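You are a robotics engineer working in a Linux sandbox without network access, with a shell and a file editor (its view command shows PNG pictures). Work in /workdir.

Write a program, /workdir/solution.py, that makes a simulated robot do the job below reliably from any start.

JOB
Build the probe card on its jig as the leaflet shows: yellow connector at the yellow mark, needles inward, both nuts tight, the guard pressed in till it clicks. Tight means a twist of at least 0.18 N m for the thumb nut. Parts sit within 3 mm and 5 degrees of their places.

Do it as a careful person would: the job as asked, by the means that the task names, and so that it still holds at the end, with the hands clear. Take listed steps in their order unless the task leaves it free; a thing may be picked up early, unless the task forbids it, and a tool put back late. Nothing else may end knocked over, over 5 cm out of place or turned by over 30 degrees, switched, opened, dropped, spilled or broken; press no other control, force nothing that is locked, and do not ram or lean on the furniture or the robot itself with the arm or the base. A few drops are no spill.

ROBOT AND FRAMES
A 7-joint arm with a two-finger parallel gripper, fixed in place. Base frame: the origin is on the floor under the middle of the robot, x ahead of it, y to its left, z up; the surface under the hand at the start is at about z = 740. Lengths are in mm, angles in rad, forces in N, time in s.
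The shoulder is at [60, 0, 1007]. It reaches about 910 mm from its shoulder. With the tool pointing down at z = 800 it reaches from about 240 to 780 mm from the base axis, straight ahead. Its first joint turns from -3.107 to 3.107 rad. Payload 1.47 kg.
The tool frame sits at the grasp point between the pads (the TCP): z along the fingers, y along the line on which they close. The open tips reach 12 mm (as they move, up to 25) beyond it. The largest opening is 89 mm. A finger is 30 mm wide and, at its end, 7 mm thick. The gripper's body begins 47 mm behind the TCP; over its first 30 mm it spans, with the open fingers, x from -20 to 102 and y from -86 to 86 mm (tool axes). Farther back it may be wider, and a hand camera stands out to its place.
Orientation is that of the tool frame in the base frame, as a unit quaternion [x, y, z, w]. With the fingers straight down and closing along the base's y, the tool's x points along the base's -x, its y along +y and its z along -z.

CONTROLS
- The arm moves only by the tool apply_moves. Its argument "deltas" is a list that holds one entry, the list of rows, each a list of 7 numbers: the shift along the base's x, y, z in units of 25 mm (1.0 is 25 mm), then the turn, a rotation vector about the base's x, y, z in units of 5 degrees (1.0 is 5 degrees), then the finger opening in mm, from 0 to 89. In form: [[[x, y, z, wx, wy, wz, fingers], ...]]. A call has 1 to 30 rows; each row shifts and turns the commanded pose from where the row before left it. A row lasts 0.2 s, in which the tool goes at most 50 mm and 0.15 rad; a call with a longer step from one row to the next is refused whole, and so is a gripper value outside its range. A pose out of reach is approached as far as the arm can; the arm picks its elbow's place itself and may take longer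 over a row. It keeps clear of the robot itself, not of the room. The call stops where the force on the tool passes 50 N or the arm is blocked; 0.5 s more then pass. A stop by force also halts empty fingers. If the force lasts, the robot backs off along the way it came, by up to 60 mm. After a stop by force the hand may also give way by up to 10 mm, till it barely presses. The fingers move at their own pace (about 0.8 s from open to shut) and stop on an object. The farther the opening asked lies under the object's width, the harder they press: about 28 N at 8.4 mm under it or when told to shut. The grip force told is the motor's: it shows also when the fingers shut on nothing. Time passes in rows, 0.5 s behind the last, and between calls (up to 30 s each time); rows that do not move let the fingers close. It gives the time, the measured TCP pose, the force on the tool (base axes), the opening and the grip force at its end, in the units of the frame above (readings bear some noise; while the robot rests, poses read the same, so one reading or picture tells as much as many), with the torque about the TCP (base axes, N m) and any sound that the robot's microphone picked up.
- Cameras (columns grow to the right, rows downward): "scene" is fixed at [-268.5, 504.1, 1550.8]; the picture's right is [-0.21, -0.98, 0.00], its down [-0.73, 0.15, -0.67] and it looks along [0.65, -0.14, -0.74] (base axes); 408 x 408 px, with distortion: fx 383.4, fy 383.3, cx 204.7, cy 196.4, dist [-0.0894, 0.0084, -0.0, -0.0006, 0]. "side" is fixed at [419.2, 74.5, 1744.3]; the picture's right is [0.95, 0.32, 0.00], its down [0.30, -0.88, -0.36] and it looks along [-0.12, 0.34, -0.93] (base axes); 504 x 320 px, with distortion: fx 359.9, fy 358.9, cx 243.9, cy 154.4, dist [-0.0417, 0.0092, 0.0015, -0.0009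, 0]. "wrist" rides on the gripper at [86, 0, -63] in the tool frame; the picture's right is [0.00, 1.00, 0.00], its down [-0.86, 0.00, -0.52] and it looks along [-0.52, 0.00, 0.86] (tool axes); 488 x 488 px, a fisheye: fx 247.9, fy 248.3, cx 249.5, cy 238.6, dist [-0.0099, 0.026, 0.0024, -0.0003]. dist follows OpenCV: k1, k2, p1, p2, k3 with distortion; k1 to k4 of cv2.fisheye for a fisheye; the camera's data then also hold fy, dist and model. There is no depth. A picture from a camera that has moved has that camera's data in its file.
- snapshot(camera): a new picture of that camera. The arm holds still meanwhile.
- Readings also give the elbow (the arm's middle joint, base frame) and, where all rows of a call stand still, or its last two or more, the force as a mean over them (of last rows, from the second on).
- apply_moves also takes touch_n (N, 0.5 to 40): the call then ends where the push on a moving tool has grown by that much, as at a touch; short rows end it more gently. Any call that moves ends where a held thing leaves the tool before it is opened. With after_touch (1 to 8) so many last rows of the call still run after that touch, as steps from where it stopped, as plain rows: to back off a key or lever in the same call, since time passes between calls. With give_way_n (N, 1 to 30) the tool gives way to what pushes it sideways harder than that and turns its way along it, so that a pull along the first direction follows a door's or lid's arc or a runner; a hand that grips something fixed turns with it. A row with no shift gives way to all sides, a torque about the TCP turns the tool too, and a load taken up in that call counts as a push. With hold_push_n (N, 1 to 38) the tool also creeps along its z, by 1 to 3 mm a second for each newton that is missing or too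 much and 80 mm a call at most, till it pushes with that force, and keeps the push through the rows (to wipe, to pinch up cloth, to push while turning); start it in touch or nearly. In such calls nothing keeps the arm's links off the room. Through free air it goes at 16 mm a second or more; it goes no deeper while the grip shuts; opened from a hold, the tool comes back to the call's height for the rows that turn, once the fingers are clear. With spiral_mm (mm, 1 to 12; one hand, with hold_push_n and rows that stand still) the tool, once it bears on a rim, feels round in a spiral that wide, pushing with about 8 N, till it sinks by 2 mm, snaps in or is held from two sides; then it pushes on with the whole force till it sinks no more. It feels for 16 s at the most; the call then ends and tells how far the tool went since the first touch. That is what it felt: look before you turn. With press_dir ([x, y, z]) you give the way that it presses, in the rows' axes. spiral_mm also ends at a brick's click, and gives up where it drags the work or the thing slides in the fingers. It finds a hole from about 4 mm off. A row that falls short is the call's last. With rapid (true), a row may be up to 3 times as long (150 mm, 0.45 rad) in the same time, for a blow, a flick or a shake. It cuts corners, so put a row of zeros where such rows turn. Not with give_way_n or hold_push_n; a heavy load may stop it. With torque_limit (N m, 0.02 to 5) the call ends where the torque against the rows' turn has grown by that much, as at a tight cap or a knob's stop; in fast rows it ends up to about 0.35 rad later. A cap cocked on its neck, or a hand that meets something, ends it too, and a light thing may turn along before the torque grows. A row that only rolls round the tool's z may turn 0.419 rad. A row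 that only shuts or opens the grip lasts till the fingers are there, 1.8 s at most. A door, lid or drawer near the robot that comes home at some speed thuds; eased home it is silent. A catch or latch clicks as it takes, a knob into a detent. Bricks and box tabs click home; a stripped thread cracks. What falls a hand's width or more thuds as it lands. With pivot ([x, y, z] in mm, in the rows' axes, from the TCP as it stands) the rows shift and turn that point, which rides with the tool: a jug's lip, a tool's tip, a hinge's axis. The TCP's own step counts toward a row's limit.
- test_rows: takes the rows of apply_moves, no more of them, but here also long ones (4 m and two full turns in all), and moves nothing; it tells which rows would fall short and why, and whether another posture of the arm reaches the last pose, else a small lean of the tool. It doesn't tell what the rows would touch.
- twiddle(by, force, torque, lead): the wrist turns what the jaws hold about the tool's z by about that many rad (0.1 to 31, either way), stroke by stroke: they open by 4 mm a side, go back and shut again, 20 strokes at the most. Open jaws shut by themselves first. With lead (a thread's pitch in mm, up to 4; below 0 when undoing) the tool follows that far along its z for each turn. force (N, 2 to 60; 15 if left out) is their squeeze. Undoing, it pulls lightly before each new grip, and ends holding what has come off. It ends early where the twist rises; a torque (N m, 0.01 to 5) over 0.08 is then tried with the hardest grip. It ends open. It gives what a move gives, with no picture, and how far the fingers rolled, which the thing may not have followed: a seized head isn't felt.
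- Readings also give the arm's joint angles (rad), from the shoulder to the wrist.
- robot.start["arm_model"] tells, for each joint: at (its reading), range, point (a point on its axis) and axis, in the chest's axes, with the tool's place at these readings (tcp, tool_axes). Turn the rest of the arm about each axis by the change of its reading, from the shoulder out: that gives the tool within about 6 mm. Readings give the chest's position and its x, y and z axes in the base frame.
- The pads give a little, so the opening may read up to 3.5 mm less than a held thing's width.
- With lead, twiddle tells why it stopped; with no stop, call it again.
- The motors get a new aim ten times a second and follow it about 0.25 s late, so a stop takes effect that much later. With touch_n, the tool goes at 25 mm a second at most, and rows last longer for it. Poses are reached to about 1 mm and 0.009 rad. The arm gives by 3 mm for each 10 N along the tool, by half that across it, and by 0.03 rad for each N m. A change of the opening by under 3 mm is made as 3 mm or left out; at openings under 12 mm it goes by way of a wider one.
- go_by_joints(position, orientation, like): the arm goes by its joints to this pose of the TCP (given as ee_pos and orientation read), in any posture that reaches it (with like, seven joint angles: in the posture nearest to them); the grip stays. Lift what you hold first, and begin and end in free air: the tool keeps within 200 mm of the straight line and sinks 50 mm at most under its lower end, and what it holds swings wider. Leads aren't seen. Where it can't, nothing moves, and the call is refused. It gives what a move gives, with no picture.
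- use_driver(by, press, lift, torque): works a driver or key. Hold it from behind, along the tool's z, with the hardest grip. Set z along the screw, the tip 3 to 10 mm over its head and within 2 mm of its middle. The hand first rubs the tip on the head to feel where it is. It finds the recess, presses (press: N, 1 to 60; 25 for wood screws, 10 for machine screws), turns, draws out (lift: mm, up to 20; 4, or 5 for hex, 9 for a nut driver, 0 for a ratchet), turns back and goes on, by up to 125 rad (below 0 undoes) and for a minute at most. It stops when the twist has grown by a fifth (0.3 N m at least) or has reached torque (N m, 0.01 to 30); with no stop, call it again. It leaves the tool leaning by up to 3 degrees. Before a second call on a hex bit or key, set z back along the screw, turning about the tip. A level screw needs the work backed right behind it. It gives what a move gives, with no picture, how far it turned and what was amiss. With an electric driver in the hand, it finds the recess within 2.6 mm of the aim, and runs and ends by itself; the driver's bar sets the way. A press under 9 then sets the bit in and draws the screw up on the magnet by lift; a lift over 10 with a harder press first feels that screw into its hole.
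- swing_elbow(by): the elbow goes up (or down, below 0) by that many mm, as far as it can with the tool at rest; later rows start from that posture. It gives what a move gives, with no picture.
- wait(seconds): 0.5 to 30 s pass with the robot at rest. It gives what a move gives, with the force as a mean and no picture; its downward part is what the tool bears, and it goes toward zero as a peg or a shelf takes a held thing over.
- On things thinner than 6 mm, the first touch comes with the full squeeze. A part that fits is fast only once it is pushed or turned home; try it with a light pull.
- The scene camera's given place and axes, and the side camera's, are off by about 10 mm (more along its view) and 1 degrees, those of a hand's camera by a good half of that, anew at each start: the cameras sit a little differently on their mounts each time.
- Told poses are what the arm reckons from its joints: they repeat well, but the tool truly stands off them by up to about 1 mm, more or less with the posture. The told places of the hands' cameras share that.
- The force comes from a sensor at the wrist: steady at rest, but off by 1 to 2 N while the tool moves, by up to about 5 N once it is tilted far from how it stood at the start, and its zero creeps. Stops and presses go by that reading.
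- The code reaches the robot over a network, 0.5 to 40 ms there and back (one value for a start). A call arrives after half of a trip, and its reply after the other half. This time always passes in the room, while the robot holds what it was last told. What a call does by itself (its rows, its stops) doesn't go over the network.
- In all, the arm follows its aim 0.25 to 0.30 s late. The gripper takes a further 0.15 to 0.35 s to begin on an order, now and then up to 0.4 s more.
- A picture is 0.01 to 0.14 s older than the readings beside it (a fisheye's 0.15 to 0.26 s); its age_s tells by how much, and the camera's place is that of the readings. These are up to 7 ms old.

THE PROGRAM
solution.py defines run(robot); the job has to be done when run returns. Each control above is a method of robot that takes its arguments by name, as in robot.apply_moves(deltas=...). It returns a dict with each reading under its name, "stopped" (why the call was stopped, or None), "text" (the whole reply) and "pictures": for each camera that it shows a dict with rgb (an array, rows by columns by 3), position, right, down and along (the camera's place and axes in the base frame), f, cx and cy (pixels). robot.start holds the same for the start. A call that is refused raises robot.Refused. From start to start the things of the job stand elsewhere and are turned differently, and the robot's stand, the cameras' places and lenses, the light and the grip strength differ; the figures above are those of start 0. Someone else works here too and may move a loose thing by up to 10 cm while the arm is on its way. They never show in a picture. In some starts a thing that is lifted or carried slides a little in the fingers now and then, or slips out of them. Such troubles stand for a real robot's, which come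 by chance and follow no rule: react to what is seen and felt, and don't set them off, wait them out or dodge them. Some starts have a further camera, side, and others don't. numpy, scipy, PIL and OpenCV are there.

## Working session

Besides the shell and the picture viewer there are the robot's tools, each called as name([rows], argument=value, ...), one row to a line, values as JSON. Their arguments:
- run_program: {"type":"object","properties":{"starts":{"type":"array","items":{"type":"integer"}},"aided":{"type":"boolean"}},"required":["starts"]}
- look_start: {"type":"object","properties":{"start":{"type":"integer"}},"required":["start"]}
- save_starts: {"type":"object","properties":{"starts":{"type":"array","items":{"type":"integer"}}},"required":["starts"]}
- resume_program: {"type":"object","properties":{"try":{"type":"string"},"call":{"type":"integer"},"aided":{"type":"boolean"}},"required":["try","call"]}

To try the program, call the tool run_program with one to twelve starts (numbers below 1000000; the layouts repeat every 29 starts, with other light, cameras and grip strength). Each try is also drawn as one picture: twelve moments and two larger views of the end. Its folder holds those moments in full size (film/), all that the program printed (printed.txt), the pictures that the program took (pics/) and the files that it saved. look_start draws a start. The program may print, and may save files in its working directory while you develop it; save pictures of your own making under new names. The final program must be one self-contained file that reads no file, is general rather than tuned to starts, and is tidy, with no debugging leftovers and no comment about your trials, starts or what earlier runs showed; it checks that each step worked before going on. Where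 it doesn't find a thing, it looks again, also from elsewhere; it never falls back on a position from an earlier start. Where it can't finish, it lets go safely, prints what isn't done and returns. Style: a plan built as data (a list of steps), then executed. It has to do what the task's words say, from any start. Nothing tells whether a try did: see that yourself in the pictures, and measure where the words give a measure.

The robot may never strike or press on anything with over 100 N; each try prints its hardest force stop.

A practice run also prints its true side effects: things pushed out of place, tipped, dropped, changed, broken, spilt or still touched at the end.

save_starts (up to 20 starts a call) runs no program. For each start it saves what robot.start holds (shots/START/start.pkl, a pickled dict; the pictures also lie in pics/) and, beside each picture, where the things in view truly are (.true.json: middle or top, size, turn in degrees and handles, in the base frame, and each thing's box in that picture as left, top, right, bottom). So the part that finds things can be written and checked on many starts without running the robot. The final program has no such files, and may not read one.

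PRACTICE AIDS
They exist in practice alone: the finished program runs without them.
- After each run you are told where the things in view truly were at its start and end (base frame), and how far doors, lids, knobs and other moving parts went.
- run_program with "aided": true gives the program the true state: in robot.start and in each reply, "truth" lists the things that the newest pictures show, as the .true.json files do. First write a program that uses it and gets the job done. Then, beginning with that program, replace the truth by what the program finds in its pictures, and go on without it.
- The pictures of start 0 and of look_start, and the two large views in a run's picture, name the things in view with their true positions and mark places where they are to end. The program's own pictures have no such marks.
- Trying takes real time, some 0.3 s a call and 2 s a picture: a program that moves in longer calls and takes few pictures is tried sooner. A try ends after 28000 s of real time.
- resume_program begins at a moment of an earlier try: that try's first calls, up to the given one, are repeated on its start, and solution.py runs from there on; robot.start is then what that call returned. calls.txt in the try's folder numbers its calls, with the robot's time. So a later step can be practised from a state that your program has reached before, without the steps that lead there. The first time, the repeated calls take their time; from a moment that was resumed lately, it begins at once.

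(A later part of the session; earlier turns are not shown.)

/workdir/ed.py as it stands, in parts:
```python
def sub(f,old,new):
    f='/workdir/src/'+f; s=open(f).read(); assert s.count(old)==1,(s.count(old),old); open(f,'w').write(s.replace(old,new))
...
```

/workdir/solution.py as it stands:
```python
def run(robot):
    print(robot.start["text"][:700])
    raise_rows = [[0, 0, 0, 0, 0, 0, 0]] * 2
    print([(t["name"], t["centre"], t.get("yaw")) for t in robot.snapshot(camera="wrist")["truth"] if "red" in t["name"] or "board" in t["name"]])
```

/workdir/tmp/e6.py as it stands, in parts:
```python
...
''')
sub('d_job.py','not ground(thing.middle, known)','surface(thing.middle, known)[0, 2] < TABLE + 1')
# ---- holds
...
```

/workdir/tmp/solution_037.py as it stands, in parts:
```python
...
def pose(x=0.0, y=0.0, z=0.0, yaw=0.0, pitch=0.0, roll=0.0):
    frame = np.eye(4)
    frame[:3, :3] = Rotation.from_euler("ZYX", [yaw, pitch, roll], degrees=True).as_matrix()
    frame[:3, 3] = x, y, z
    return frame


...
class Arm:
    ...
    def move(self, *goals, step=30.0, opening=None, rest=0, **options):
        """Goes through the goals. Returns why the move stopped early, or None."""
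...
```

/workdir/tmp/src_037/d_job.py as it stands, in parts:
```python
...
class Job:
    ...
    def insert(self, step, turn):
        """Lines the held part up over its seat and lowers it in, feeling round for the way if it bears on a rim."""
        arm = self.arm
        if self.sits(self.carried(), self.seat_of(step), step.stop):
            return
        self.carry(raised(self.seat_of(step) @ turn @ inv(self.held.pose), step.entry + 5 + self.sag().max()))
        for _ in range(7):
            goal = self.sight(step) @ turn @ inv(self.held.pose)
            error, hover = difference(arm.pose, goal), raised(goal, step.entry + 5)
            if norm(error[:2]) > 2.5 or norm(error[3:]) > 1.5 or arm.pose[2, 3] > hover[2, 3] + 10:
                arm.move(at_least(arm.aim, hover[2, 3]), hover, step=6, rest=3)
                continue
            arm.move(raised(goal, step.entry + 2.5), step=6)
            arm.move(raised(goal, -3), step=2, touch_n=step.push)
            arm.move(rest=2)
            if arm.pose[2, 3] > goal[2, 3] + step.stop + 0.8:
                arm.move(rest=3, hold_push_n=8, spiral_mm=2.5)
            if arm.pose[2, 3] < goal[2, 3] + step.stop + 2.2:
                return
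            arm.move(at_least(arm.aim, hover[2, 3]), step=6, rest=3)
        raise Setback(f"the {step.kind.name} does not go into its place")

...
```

```bash
cd /workdir && export PYTHONPATH=.:tmp:$PYTHONPATH && python3 - <<'E'
from ed import *
f='d_job.py'
sub(f,'''            if arm.pose[2, 3] > goal[2, 3] + step.stop + 0.8:
                arm.move(rest=3, hold_push_n=8, spiral_mm=2.5)
            if arm.pose[2, 3] < goal[2, 3] + step.stop + 2.2:
                return
''','''            touched, home = arm.pose[2, 3], goal[2, 3] + step.stop
            if touched > home + 0.8:
                arm.move(rest=3, hold_push_n=8, spiral_mm=2.5)
            if arm.pose[2, 3] < home + 2.2 or touched - arm.pose[2, 3] > step.entry - 1.5:
                return
''')
E
cp -r src tmp/src_040 && python3 build.py clean && python3 -c "import ast;ast.parse(open('solution.py').read())" && awk 'length>120' solution.py | wc -l && diff tmp/solution_037.py solution.py
```

```text
0
1085c1085,1086
<             if arm.pose[2, 3] > goal[2, 3] + step.stop + 0.8:
---
>             touched, home = arm.pose[2, 3], goal[2, 3] + step.stop
>             if touched > home + 0.8:
1087c1088
<             if arm.pose[2, 3] < goal[2, 3] + step.stop + 2.2:
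---
>             if arm.pose[2, 3] < home + 2.2 or touched - arm.pose[2, 3] > step.entry - 1.5:
```

run_program(starts=[128,129,131,133,134,151,200,201,202,203,204,205], aided=false)

```text
start 128: the program ran to its end; ended at 780 s after 232 calls; force stops 0; side effects: none; picture: runs/040_start128/film.png
truly, at the start (base frame, mm): probe board middle [206.0, 690.0, 751.0], turned 46.0 degrees; red probe middle [180.0, 460.0, 749.0], turned 69.0 degrees; white probe middle [350.0, 349.0, 749.0], turned -13.0 degrees; red probe middle [128.0, 506.0, 749.0], turned -136.0 degrees; white probe middle [445.0, 309.0, 749.0], turned -106.0 degrees; red probe middle [105.0, 581.0, 749.0], turned 58.0 degrees; white probe middle [520.0, 246.0, 749.0], turned -165.0 degrees; red probe middle [39.0, 547.0, 749.0], turned -95.0 degrees; white probe middle [393.0, 209.0, 749.0], turned 86.0 degrees; clamp ring middle [605.0, 406.0, 744.0], turned 43.0 degrees; thumb nut middle [334.0, 639.0, 747.0], turned 145.0 degrees; thumb nut middle [298.0, 310.0, 747.0], turned 96.0 degrees; needle guard middle [241.0, 400.0, 753.0], turned -78.0 degrees; paste pot middle [85.0, 764.0, 758.0], turned -45.0 degrees; probe card leaflet middle [502.0, 755.0, 873.0], turned -54.0 degrees; squeegee middle [-25.0, 725.0, 756.0], turned -45.0 degrees
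truly, at the end (base frame, mm): probe board middle [373.0, 499.0, 765.0], turned -45.0 degrees; red probe middle [397.0, 483.0, 766.0], turned -22.0 degrees; white probe middle [397.0, 506.0, 766.0], turned 22.0 degrees; red probe middle [379.0, 524.0, 766.0], turned 67.0 degrees; white probe middle [380.0, 465.0, 766.0], turned -67.0 degrees; red probe middle [356.0, 465.0, 766.0], turned -113.0 degrees; white probe middle [339.0, 482.0, 766.0], turned -158.0 degrees; red probe middle [339.0, 507.0, 766.0], turned 158.0 degrees; white probe middle [356.0, 524.0, 766.0], turned 113.0 degrees; clamp ring middle [368.0, 495.0, 780.0], turned -45.0 degrees; thumb nut middle [311.0, 552.0, 790.0], turned 70.0 degrees; thumb nut middle [424.0, 438.0, 790.0], turned 56.0 degrees; needle guard middle [368.0, 495.0, 790.0], turned -95.0 degrees; probe card leaflet middle [502.0, 755.0, 873.0], turned -54.0 degrees; paste pot middle [85.0, 764.0, 758.0], turned -45.0 degrees
board onto the studs: the part has slipped out of the fingers

start 129: the program ran to its end; ended at 731 s after 217 calls; force stops 0; side effects: none; picture: runs/040_start129/film.png
truly, at the start (base frame, mm): probe board middle [302.0, 688.0, 751.0], turned -172.0 degrees; red probe middle [235.0, 469.0, 749.0], turned -21.0 degrees; white probe middle [405.0, 297.0, 749.0], turned 125.0 degrees; red probe middle [208.0, 533.0, 749.0], turned -109.0 degrees; white probe middle [443.0, 229.0, 749.0], turned 50.0 degrees; red probe middle [173.0, 569.0, 749.0], turned 61.0 degrees; white probe middle [480.0, 198.0, 749.0], turned 38.0 degrees; red probe middle [112.0, 564.0, 749.0], turned -134.0 degrees; white probe middle [535.0, 174.0, 749.0], turned -82.0 degrees; clamp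 ring middle [579.0, 309.0, 744.0], turned -70.0 degrees; thumb nut middle [275.0, 399.0, 747.0], turned -26.0 degrees; thumb nut middle [346.0, 340.0, 747.0], turned 64.0 degrees; needle guard middle [330.0, 448.0, 753.0], turned -139.0 degrees
truly, at the end (base frame, mm): probe board middle [443.0, 500.0, 765.0], turned -45.0 degrees; red probe middle [450.0, 524.0, 766.0], turned 68.0 degrees; white probe middle [467.0, 506.0, 766.0], turned 23.0 degrees; red probe middle [467.0, 483.0, 766.0], turned -22.0 degrees; white probe middle [409.0, 482.0, 766.0], turned -157.0 degrees; red probe middle [426.0, 466.0, 766.0], turned -112.0 degrees; white probe middle [450.0, 465.0, 766.0], turned -68.0 degrees; red probe middle [409.0, 507.0, 766.0], turned 158.0 degrees; white probe middle [426.0, 524.0, 766.0], turned 113.0 degrees; clamp ring middle [439.0, 495.0, 780.0], turned -45.0 degrees; thumb nut middle [495.0, 439.0, 790.0], turned -69.0 degrees; thumb nut middle [382.0, 552.0, 790.0], turned 48.0 degrees; needle guard middle [439.0, 495.0, 790.0], turned -160.0 degrees; probe card leaflet middle [611.0, 739.0, 873.0], turned -42.0 degrees; paste pot middle [155.0, 764.0, 758.0], turned -45.0 degrees

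start 131: the program ran to its end; ended at 773 s after 228 calls; force stops 0; side effects: none; picture: runs/040_start131/film.png
truly, at the start (base frame, mm): probe board middle [368.0, 647.0, 751.0], turned 45.0 degrees; red probe middle [353.0, 382.0, 749.0], turned -132.0 degrees; white probe middle [508.0, 259.0, 749.0], turned 75.0 degrees; red probe middle [279.0, 525.0, 749.0], turned 27.0 degrees; white probe middle [598.0, 276.0, 749.0], turned 19.0 degrees; red probe middle [220.0, 490.0, 749.0], turned -58.0 degrees; white probe middle [620.0, 197.0, 749.0], turned 31.0 degrees; red probe middle [202.0, 614.0, 749.0], turned 135.0 degrees; white probe middle [556.0, 159.0, 749.0], turned -95.0 degrees; clamp ring middle [688.0, 390.0, 744.0], turned -17.0 degrees; thumb nut middle [349.0, 449.0, 747.0], turned -87.0 degrees; thumb nut middle [521.0, 326.0, 747.0], turned -143.0 degrees; needle guard middle [424.0, 358.0, 753.0], turned -51.0 degrees
truly, at the end (base frame, mm): probe board middle [513.0, 500.0, 765.0], turned -45.0 degrees; red probe middle [538.0, 483.0, 766.0], turned -22.0 degrees; white probe middle [479.0, 483.0, 766.0], turned -158.0 degrees; red probe middle [496.0, 466.0, 766.0], turned -112.0 degrees; white probe middle [538.0, 507.0, 766.0], turned 23.0 degrees; red probe middle [479.0, 507.0, 766.0], turned 157.0 degrees; white probe middle [497.0, 524.0, 766.0], turned 113.0 degrees; red probe middle [521.0, 524.0, 766.0], turned 67.0 degrees; white probe middle [521.0, 466.0, 766.0], turned -67.0 degrees; clamp ring middle [509.0, 495.0, 780.0], turned -45.0 degrees; thumb nut middle [566.0, 439.0, 790.0], turned -136.0 degrees; thumb nut middle [452.0, 552.0, 790.0], turned -109.0 degrees; needle guard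 middle [509.0, 495.0, 790.0], turned -38.0 degrees; probe card leaflet middle [714.0, 683.0, 873.0], turned -44.0 degrees; paste pot middle [226.0, 764.0, 758.0], turned -45.0 degrees

start 133: the program ran to its end; ended at 911 s after 293 calls; force stops 0; side effects: none; picture: runs/040_start133/film.png
truly, at the start (base frame, mm): probe board middle [289.0, 725.0, 751.0], turned -129.0 degrees; red probe middle [226.0, 446.0, 749.0], turned 82.0 degrees; white probe middle [354.0, 305.0, 749.0], turned 134.0 degrees; red probe middle [253.0, 497.0, 749.0], turned -54.0 degrees; white probe middle [449.0, 283.0, 749.0], turned 57.0 degrees; red probe middle [134.0, 633.0, 749.0], turned -73.0 degrees; white probe middle [509.0, 250.0, 749.0], turned 39.0 degrees; red probe middle [82.0, 611.0, 749.0], turned -56.0 degrees; white probe middle [566.0, 220.0, 749.0], turned 27.0 degrees; clamp ring middle [652.0, 345.0, 744.0], turned -84.0 degrees; thumb nut middle [175.0, 562.0, 747.0], turned 17.0 degrees; thumb nut middle [436.0, 334.0, 747.0], turned 78.0 degrees; needle guard middle [342.0, 404.0, 753.0], turned -50.0 degrees
truly, at the end (base frame, mm): probe board middle [443.0, 500.0, 765.0], turned -45.0 degrees; red probe middle [450.0, 524.0, 766.0], turned 67.0 degrees; white probe middle [426.0, 525.0, 766.0], turned 112.0 degrees; red probe middle [467.0, 483.0, 766.0], turned -23.0 degrees; white probe middle [409.0, 483.0, 766.0], turned -157.0 degrees; red probe middle [426.0, 466.0, 766.0], turned -113.0 degrees; white probe middle [467.0, 507.0, 766.0], turned 22.0 degrees; red probe middle [409.0, 507.0, 766.0], turned 157.0 degrees; white probe middle [449.0, 466.0, 766.0], turned -67.0 degrees; clamp ring middle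 [439.0, 495.0, 780.0], turned -45.0 degrees; thumb nut middle [382.0, 552.0, 790.0], turned 47.0 degrees; thumb nut middle [495.0, 439.0, 790.0], turned 58.0 degrees; needle guard middle [439.0, 495.0, 790.0], turned -68.0 degrees; probe card leaflet middle [687.0, 659.0, 873.0], turned -47.0 degrees; paste pot middle [155.0, 764.0, 758.0], turned -45.0 degrees
red probe 1: the part has slipped out of the fingers
thumb nut 2: the part has slipped out of the fingers

start 134: the program ran to its end; ended at 953 s after 220 calls; force stops 0; side effects: none; picture: runs/040_start134/film.png
truly, at the start (base frame, mm): probe board middle [315.0, 570.0, 751.0], turned 71.0 degrees; red probe middle [282.0, 340.0, 749.0], turned 15.0 degrees; white probe middle [448.0, 246.0, 749.0], turned -155.0 degrees; red probe middle [209.0, 334.0, 749.0], turned 155.0 degrees; white probe middle [525.0, 148.0, 749.0], turned -166.0 degrees; red probe middle [257.0, 406.0, 749.0], turned -175.0 degrees; white probe middle [553.0, 91.0, 749.0], turned 28.0 degrees; red probe middle [186.0, 457.0, 749.0], turned -17.0 degrees; white probe middle [599.0, 184.0, 749.0], turned 120.0 degrees; clamp ring middle [662.0, 283.0, 744.0], turned -33.0 degrees; thumb nut middle [310.0, 253.0, 747.0], turned 39.0 degrees; thumb nut middle [462.0, 188.0, 747.0], turned 104.0 degrees; needle guard middle [373.0, 305.0, 753.0], turned 95.0 degrees
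truly, at the end (base frame, mm): probe board middle [478.0, 394.0, 765.0], turned -45.0 degrees; red probe middle [444.0, 400.0, 766.0], turned 157.0 degrees; white probe middle [461.0, 418.0, 766.0], turned 112.0 degrees; red probe middle [461.0, 359.0, 766.0], turned -112.0 degrees; white probe middle [444.0, 377.0, 766.0], turned -158.0 degrees; red probe middle [502.0, 377.0, 766.0], turned -23.0 degrees; white probe middle [502.0, 400.0, 766.0], turned 23.0 degrees; red probe middle [485.0, 418.0, 766.0], turned 67.0 degrees; white probe middle [486.0, 359.0, 766.0], turned -68.0 degrees; clamp ring middle [474.0, 389.0, 780.0], turned -45.0 degrees; thumb nut middle [417.0, 446.0, 791.0], turned 19.0 degrees; thumb nut middle [530.0, 332.0, 790.0], turned 80.0 degrees; needle guard middle [474.0, 389.0, 790.0], turned 107.0 degrees; probe card leaflet middle [620.0, 642.0, 873.0], turned -42.0 degrees; paste pot middle [191.0, 658.0, 758.0], turned -45.0 degrees

start 151: the program ran to its end; ended at 778 s after 214 calls; force stops 0; side effects: none; picture: runs/040_start151/film.png
truly, at the start (base frame, mm): probe board middle [348.0, 667.0, 751.0], turned 59.0 degrees; red probe middle [242.0, 400.0, 749.0], turned 102.0 degrees; white probe middle [401.0, 220.0, 749.0], turned 57.0 degrees; red probe middle [272.0, 458.0, 749.0], turned 61.0 degrees; white probe middle [525.0, 244.0, 749.0], turned 144.0 degrees; red probe middle [169.0, 458.0, 749.0], turned -32.0 degrees; white probe middle [497.0, 99.0, 749.0], turned 92.0 degrees; red probe middle [147.0, 567.0, 749.0], turned 79.0 degrees; white probe middle [527.0, 171.0, 749.0], turned 91.0 degrees; clamp ring middle [627.0, 311.0, 744.0], turned 149.0 degrees; thumb nut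 middle [239.0, 516.0, 747.0], turned -49.0 degrees; thumb nut middle [248.0, 293.0, 747.0], turned -54.0 degrees; needle guard middle [371.0, 321.0, 753.0], turned -175.0 degrees; squeegee middle [46.0, 654.0, 756.0], turned -45.0 degrees; paste pot middle [155.0, 693.0, 758.0], turned -45.0 degrees; right swing clamp middle [12.0, 802.0, 803.0], turned to 0.0 degrees (shut 0.0, open 90.0)
truly, at the end (base frame, mm): probe board middle [444.0, 429.0, 765.0], turned -45.0 degrees; red probe middle [409.0, 436.0, 766.0], turned 158.0 degrees; white probe middle [426.0, 453.0, 766.0], turned 113.0 degrees; red probe middle [469.0, 412.0, 766.0], turned -23.0 degrees; white probe middle [468.0, 437.0, 766.0], turned 23.0 degrees; red probe middle [451.0, 453.0, 766.0], turned 68.0 degrees; white probe middle [451.0, 394.0, 766.0], turned -66.0 degrees; red probe middle [427.0, 394.0, 766.0], turned -112.0 degrees; white probe middle [409.0, 412.0, 766.0], turned -157.0 degrees; clamp ring middle [438.0, 424.0, 780.0], turned 135.0 degrees; thumb nut middle [382.0, 481.0, 790.0], turned -98.0 degrees; thumb nut middle [495.0, 368.0, 790.0], turned -95.0 degrees; needle guard middle [438.0, 424.0, 790.0], turned -161.0 degrees; probe card leaflet middle [705.0, 563.0, 873.0], turned -44.0 degrees; paste pot middle [155.0, 693.0, 758.0], turned -45.0 degrees
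truly, parts that move: right swing clamp turns from 0 (shut) to 90 (open) degrees: 0 at the start, 0 to 0 on the way, 0 at the end

start 200: the program ran to its end; ended at 722 s after 210 calls; force stops 0; side effects: none; picture: runs/040_start200/film.png
truly, at the start (base frame, mm): probe board middle [434.0, 483.0, 751.0], turned -140.0 degrees; red probe middle [355.0, 319.0, 749.0], turned 46.0 degrees; white probe middle [532.0, 122.0, 749.0], turned -59.0 degrees; red probe middle [385.0, 307.0, 749.0], turned 41.0 degrees; white probe middle [465.0, 93.0, 749.0], turned -163.0 degrees; red probe middle [326.0, 390.0, 749.0], turned 128.0 degrees; white probe middle [518.0, 27.0, 749.0], turned 140.0 degrees; red probe middle [255.0, 462.0, 749.0], turned 41.0 degrees; white probe middle [625.0, 1.0, 749.0], turned -10.0 degrees; clamp ring middle [689.0, 175.0, 744.0], turned 82.0 degrees; thumb nut middle [350.0, 238.0, 747.0], turned 52.0 degrees; thumb nut middle [397.0, 153.0, 747.0], turned 156.0 degrees; needle guard middle [443.0, 215.0, 753.0], turned -50.0 degrees
truly, at the end (base frame, mm): probe board middle [550.0, 323.0, 765.0], turned -45.0 degrees; red probe middle [533.0, 289.0, 766.0], turned -112.0 degrees; white probe middle [574.0, 331.0, 766.0], turned 22.0 degrees; red probe middle [516.0, 330.0, 766.0], turned 157.0 degrees; white probe middle [533.0, 347.0, 766.0], turned 113.0 degrees; red probe middle [557.0, 348.0, 766.0], turned 67.0 degrees; white probe middle [516.0, 306.0, 766.0], turned -157.0 degrees; red probe middle [574.0, 306.0, 766.0], turned -22.0 degrees; white probe middle [557.0, 289.0, 766.0], turned -67.0 degrees; clamp ring middle [545.0, 318.0, 780.0], turned -45.0 degrees; thumb nut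 middle [601.0, 262.0, 790.0], turned 4.0 degrees; thumb nut middle [488.0, 375.0, 790.0], turned 137.0 degrees; needle guard middle [545.0, 318.0, 790.0], turned -37.0 degrees; probe card leaflet middle [685.0, 588.0, 873.0], turned -36.0 degrees; paste pot middle [262.0, 587.0, 758.0], turned -45.0 degrees

start 201: the program ran to its end; ended at 859 s after 217 calls; force stops 0; side effects: none; picture: runs/040_start201/film.png
truly, at the start (base frame, mm): probe board middle [381.0, 738.0, 751.0], turned -148.0 degrees; red probe middle [325.0, 444.0, 749.0], turned -69.0 degrees; white probe middle [494.0, 244.0, 749.0], turned -96.0 degrees; red probe middle [193.0, 491.0, 749.0], turned -119.0 degrees; white probe middle [372.0, 238.0, 749.0], turned -51.0 degrees; red probe middle [230.0, 440.0, 749.0], turned -6.0 degrees; white probe middle [555.0, 210.0, 749.0], turned 34.0 degrees; red probe middle [201.0, 616.0, 749.0], turned -162.0 degrees; white probe middle [509.0, 149.0, 749.0], turned 125.0 degrees; clamp ring middle [638.0, 343.0, 744.0], turned -49.0 degrees; thumb nut middle [308.0, 384.0, 747.0], turned -17.0 degrees; thumb nut middle [424.0, 262.0, 747.0], turned 135.0 degrees; needle guard middle [378.0, 331.0, 753.0], turned -127.0 degrees
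truly, at the end (base frame, mm): probe board middle [479.0, 464.0, 765.0], turned -45.0 degrees; red probe middle [503.0, 447.0, 766.0], turned -23.0 degrees; white probe middle [445.0, 447.0, 766.0], turned -158.0 degrees; red probe middle [461.0, 430.0, 766.0], turned -113.0 degrees; white probe middle [486.0, 430.0, 766.0], turned -68.0 degrees; red probe middle [444.0, 472.0, 766.0], turned 157.0 degrees; white probe middle [462.0, 488.0, 766.0], turned 113.0 degrees; red probe middle [486.0, 489.0, 766.0], turned 68.0 degrees; white probe middle [503.0, 472.0, 766.0], turned 22.0 degrees; clamp ring middle [474.0, 460.0, 780.0], turned -45.0 degrees; thumb nut middle [530.0, 403.0, 790.0], turned -66.0 degrees; thumb nut middle [417.0, 516.0, 790.0], turned 120.0 degrees; needle guard middle [474.0, 460.0, 790.0], turned -114.0 degrees; probe card leaflet middle [729.0, 614.0, 873.0], turned -54.0 degrees; paste pot middle [191.0, 728.0, 758.0], turned -45.0 degrees

start 202: the program ran to its end; ended at 817 s after 222 calls; force stops 0; side effects: none; picture: runs/040_start202/film.png
truly, at the start (base frame, mm): probe board middle [536.0, 529.0, 751.0], turned 0.0 degrees; red probe middle [397.0, 363.0, 749.0], turned 70.0 degrees; white probe middle [441.0, 88.0, 749.0], turned 110.0 degrees; red probe middle [377.0, 477.0, 749.0], turned -173.0 degrees; white probe middle [355.0, 182.0, 749.0], turned 17.0 degrees; red probe middle [373.0, 423.0, 749.0], turned 2.0 degrees; white probe middle [312.0, 126.0, 749.0], turned -17.0 degrees; red probe middle [349.0, 569.0, 749.0], turned -81.0 degrees; white probe middle [308.0, 28.0, 749.0], turned 62.0 degrees; clamp ring middle [581.0, 64.0, 744.0], turned 2.0 degrees; thumb nut middle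 [403.0, 294.0, 747.0], turned -141.0 degrees; thumb nut middle [486.0, 152.0, 747.0], turned -54.0 degrees; needle guard middle [324.0, 268.0, 753.0], turned -6.0 degrees
truly, at the end (base frame, mm): probe board middle [517.0, 290.0, 765.0], turned -90.0 degrees; red probe middle [540.0, 303.0, 766.0], turned 22.0 degrees; white probe middle [522.0, 320.0, 766.0], turned 68.0 degrees; red probe middle [499.0, 320.0, 766.0], turned 113.0 degrees; white probe middle [481.0, 303.0, 766.0], turned 157.0 degrees; red probe middle [523.0, 261.0, 766.0], turned -67.0 degrees; white probe middle [540.0, 279.0, 766.0], turned -23.0 degrees; red probe middle [481.0, 278.0, 766.0], turned -157.0 degrees; white probe middle [498.0, 261.0, 766.0], turned -112.0 degrees; clamp ring middle [510.0, 290.0, 780.0], turned -91.0 degrees; thumb nut middle [510.0, 370.0, 790.0], turned -177.0 degrees; thumb nut middle [510.0, 210.0, 791.0], turned -87.0 degrees; needle guard middle [510.0, 290.0, 790.0], turned -9.0 degrees; probe card leaflet middle [797.0, 375.0, 873.0], turned -89.0 degrees; paste pot middle [500.0, 680.0, 758.0], turned -90.0 degrees

start 203: the program ran to its end; ended at 748 s after 219 calls; force stops 0; side effects: none; picture: runs/040_start203/film.png
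truly, at the start (base frame, mm): probe board middle [244.0, 630.0, 751.0], turned 54.0 degrees; red probe middle [186.0, 457.0, 749.0], turned 35.0 degrees; white probe middle [416.0, 307.0, 749.0], turned -152.0 degrees; red probe middle [191.0, 393.0, 749.0], turned 49.0 degrees; white probe middle [430.0, 145.0, 749.0], turned 131.0 degrees; red probe middle [154.0, 513.0, 749.0], turned 33.0 degrees; white probe middle [419.0, 240.0, 749.0], turned 8.0 degrees; red probe middle [110.0, 547.0, 749.0], turned 48.0 degrees; white probe middle [502.0, 185.0, 749.0], turned -11.0 degrees; clamp ring middle [603.0, 313.0, 744.0], turned -169.0 degrees; thumb nut middle [239.0, 436.0, 747.0], turned 79.0 degrees; thumb nut middle [326.0, 275.0, 747.0], turned 169.0 degrees; needle guard middle [290.0, 359.0, 753.0], turned 116.0 degrees
truly, at the end (base frame, mm): probe board middle [408.0, 464.0, 765.0], turned -45.0 degrees; red probe middle [374.0, 471.0, 766.0], turned 157.0 degrees; white probe middle [391.0, 488.0, 766.0], turned 112.0 degrees; red probe middle [432.0, 447.0, 766.0], turned -21.0 degrees; white probe middle [374.0, 447.0, 766.0], turned -158.0 degrees; red probe middle [415.0, 488.0, 766.0], turned 67.0 degrees; white probe middle [415.0, 429.0, 766.0], turned -68.0 degrees; red probe middle [391.0, 430.0, 766.0], turned -113.0 degrees; white probe middle [432.0, 471.0, 766.0], turned 23.0 degrees; clamp ring middle [404.0, 460.0, 780.0], turned 135.0 degrees; thumb nut middle [460.0, 403.0, 790.0], turned 28.0 degrees; thumb nut middle [346.0, 516.0, 790.0], turned 151.0 degrees; needle guard middle [404.0, 460.0, 790.0], turned 98.0 degrees; probe card leaflet middle [588.0, 676.0, 873.0], turned -39.0 degrees; paste pot middle [120.0,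 728.0, 758.0], turned -45.0 degrees

start 204: the program ran to its end; ended at 745 s after 210 calls; force stops 0; side effects: none; picture: runs/040_start204/film.png
truly, at the start (base frame, mm): probe board middle [426.0, 583.0, 751.0], turned 39.0 degrees; red probe middle [348.0, 444.0, 749.0], turned -28.0 degrees; white probe middle [490.0, 124.0, 749.0], turned 142.0 degrees; red probe middle [401.0, 353.0, 749.0], turned -29.0 degrees; white probe middle [579.0, 152.0, 749.0], turned 14.0 degrees; red probe middle [270.0, 387.0, 749.0], turned -47.0 degrees; white probe middle [645.0, 93.0, 749.0], turned -110.0 degrees; red probe middle [269.0, 474.0, 749.0], turned -70.0 degrees; white probe middle [579.0, 60.0, 749.0], turned 118.0 degrees; clamp ring middle [694.0, 247.0, 744.0], turned 93.0 degrees; thumb nut middle [324.0, 314.0, 747.0], turned 86.0 degrees; thumb nut middle [370.0, 247.0, 747.0], turned -113.0 degrees; needle guard middle [465.0, 232.0, 753.0], turned -135.0 degrees
truly, at the end (base frame, mm): probe board middle [549.0, 394.0, 765.0], turned -45.0 degrees; red probe middle [555.0, 418.0, 766.0], turned 68.0 degrees; red probe middle [573.0, 377.0, 766.0], turned -22.0 degrees; white probe middle [573.0, 401.0, 766.0], turned 23.0 degrees; red probe middle [531.0, 360.0, 766.0], turned -112.0 degrees; white probe middle [555.0, 360.0, 766.0], turned -67.0 degrees; white probe middle [531.0, 418.0, 766.0], turned 113.0 degrees; clamp ring middle [544.0, 390.0, 780.0], turned 134.0 degrees; thumb nut middle [488.0, 446.0, 790.0], turned 39.0 degrees; thumb nut middle [601.0, 332.0, 791.0], turned -161.0 degrees; needle guard middle [544.0, 390.0, 790.0], turned -121.0 degrees; probe card leaflet middle [738.0, 627.0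, 873.0], turned -36.0 degrees; paste pot middle [262.0, 658.0, 758.0], turned -45.0 degrees

start 205: the program ran to its end; ended at 796 s after 236 calls; force stops 0; side effects: none; picture: runs/040_start205/film.png
truly, at the start (base frame, mm): probe board middle [352.0, 620.0, 751.0], turned 54.0 degrees; red probe middle [258.0, 413.0, 749.0], turned -67.0 degrees; white probe middle [508.0, 209.0, 749.0], turned 25.0 degrees; red probe middle [292.0, 470.0, 749.0], turned 72.0 degrees; white probe middle [474.0, 314.0, 749.0], turned -52.0 degrees; red probe middle [221.0, 458.0, 749.0], turned -149.0 degrees; white probe middle [562.0, 179.0, 749.0], turned 50.0 degrees; red probe middle [194.0, 512.0, 749.0], turned -100.0 degrees; white probe middle [643.0, 144.0, 749.0], turned 95.0 degrees; clamp ring middle [681.0, 291.0, 744.0], turned 45.0 degrees; thumb nut middle [439.0, 290.0, 747.0], turned -171.0 degrees; thumb nut middle [641.0, 370.0, 747.0], turned -155.0 degrees; needle guard middle [358.0, 380.0, 753.0], turned -122.0 degrees; squeegee middle [117.0, 654.0, 756.0], turned -45.0 degrees; paste pot middle [226.0, 693.0, 758.0], turned -45.0 degrees
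truly, at the end (base frame, mm): probe board middle [514.0, 430.0, 765.0], turned -45.0 degrees; red probe middle [521.0, 454.0, 766.0], turned 67.0 degrees; white probe middle [521.0, 395.0, 766.0], turned -68.0 degrees; red probe middle [538.0, 413.0, 766.0], turned -23.0 degrees; white probe middle [538.0, 437.0, 766.0], turned 22.0 degrees; red probe middle [496.0, 396.0, 766.0], turned -113.0 degrees; white probe middle [497.0, 454.0, 766.0], turned 112.0 degrees; red probe middle [479.0, 437.0, 766.0], turned 156.0 degrees; white probe middle [479.0, 412.0, 766.0], turned -159.0 degrees; clamp ring middle [509.0, 425.0, 780.0], turned 135.0 degrees; thumb nut middle [566.0, 368.0, 790.0], turned 145.0 degrees; thumb nut middle [452.0, 481.0, 790.0], turned -108.0 degrees; needle guard middle [509.0, 425.0, 790.0], turned -139.0 degrees; probe card leaflet middle [737.0, 533.0, 873.0], turned -46.0 degrees; paste pot middle [226.0, 693.0, 758.0], turned -45.0 degrees
board onto the studs: the part has slipped out of the fingers
```

```bash
cd /workdir && cmp solution.py runs/040_start204/solution.py && echo same && for r in runs/040*; do echo -n "$(basename $r | cut -c10-): "; awk '{ if ($4=="twiddle") n++; else if (n) {printf "%d ", n; n=0} }' $r/calls.txt; echo -n "| "; done; echo; python3 - <<'E'
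import glob,cv2,numpy as np
g=sorted(glob.glob(f'/workdir/runs/040_start204/pics/*wrist.png'))
ims=[cv2.putText(cv2.resize(cv2.imread(x)[70:370,100:400],(310,310),interpolation=cv2.INTER_CUBIC),x[-13:-10],(2,14),0,.5,(0,255,255),1) for x in g[-15:-9]+[g[-4],g[-1]]]
cv2.imwrite('/workdir/tmp/chk.png',np.vstack([np.hstack(ims[i:i+4]) for i in (0,4)]))
E
```

```text
same
128: 3 3 | 129: 3 3 | 131: 3 3 | 133: 3 3 | 134: 6 3 | 151: 3 4 | 200: 3 3 | 201: 5 3 | 202: 3 4 | 203: 3 3 | 204: 3 3 | 205: 3 3 | 
```

View /workdir/tmp/chk.png

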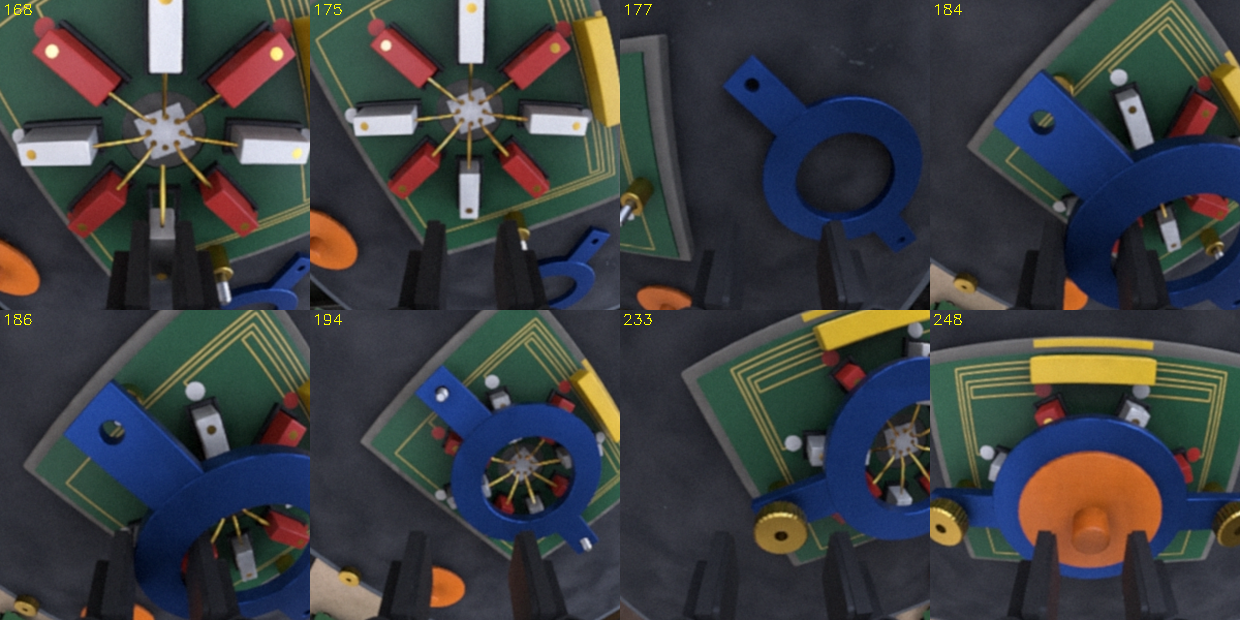

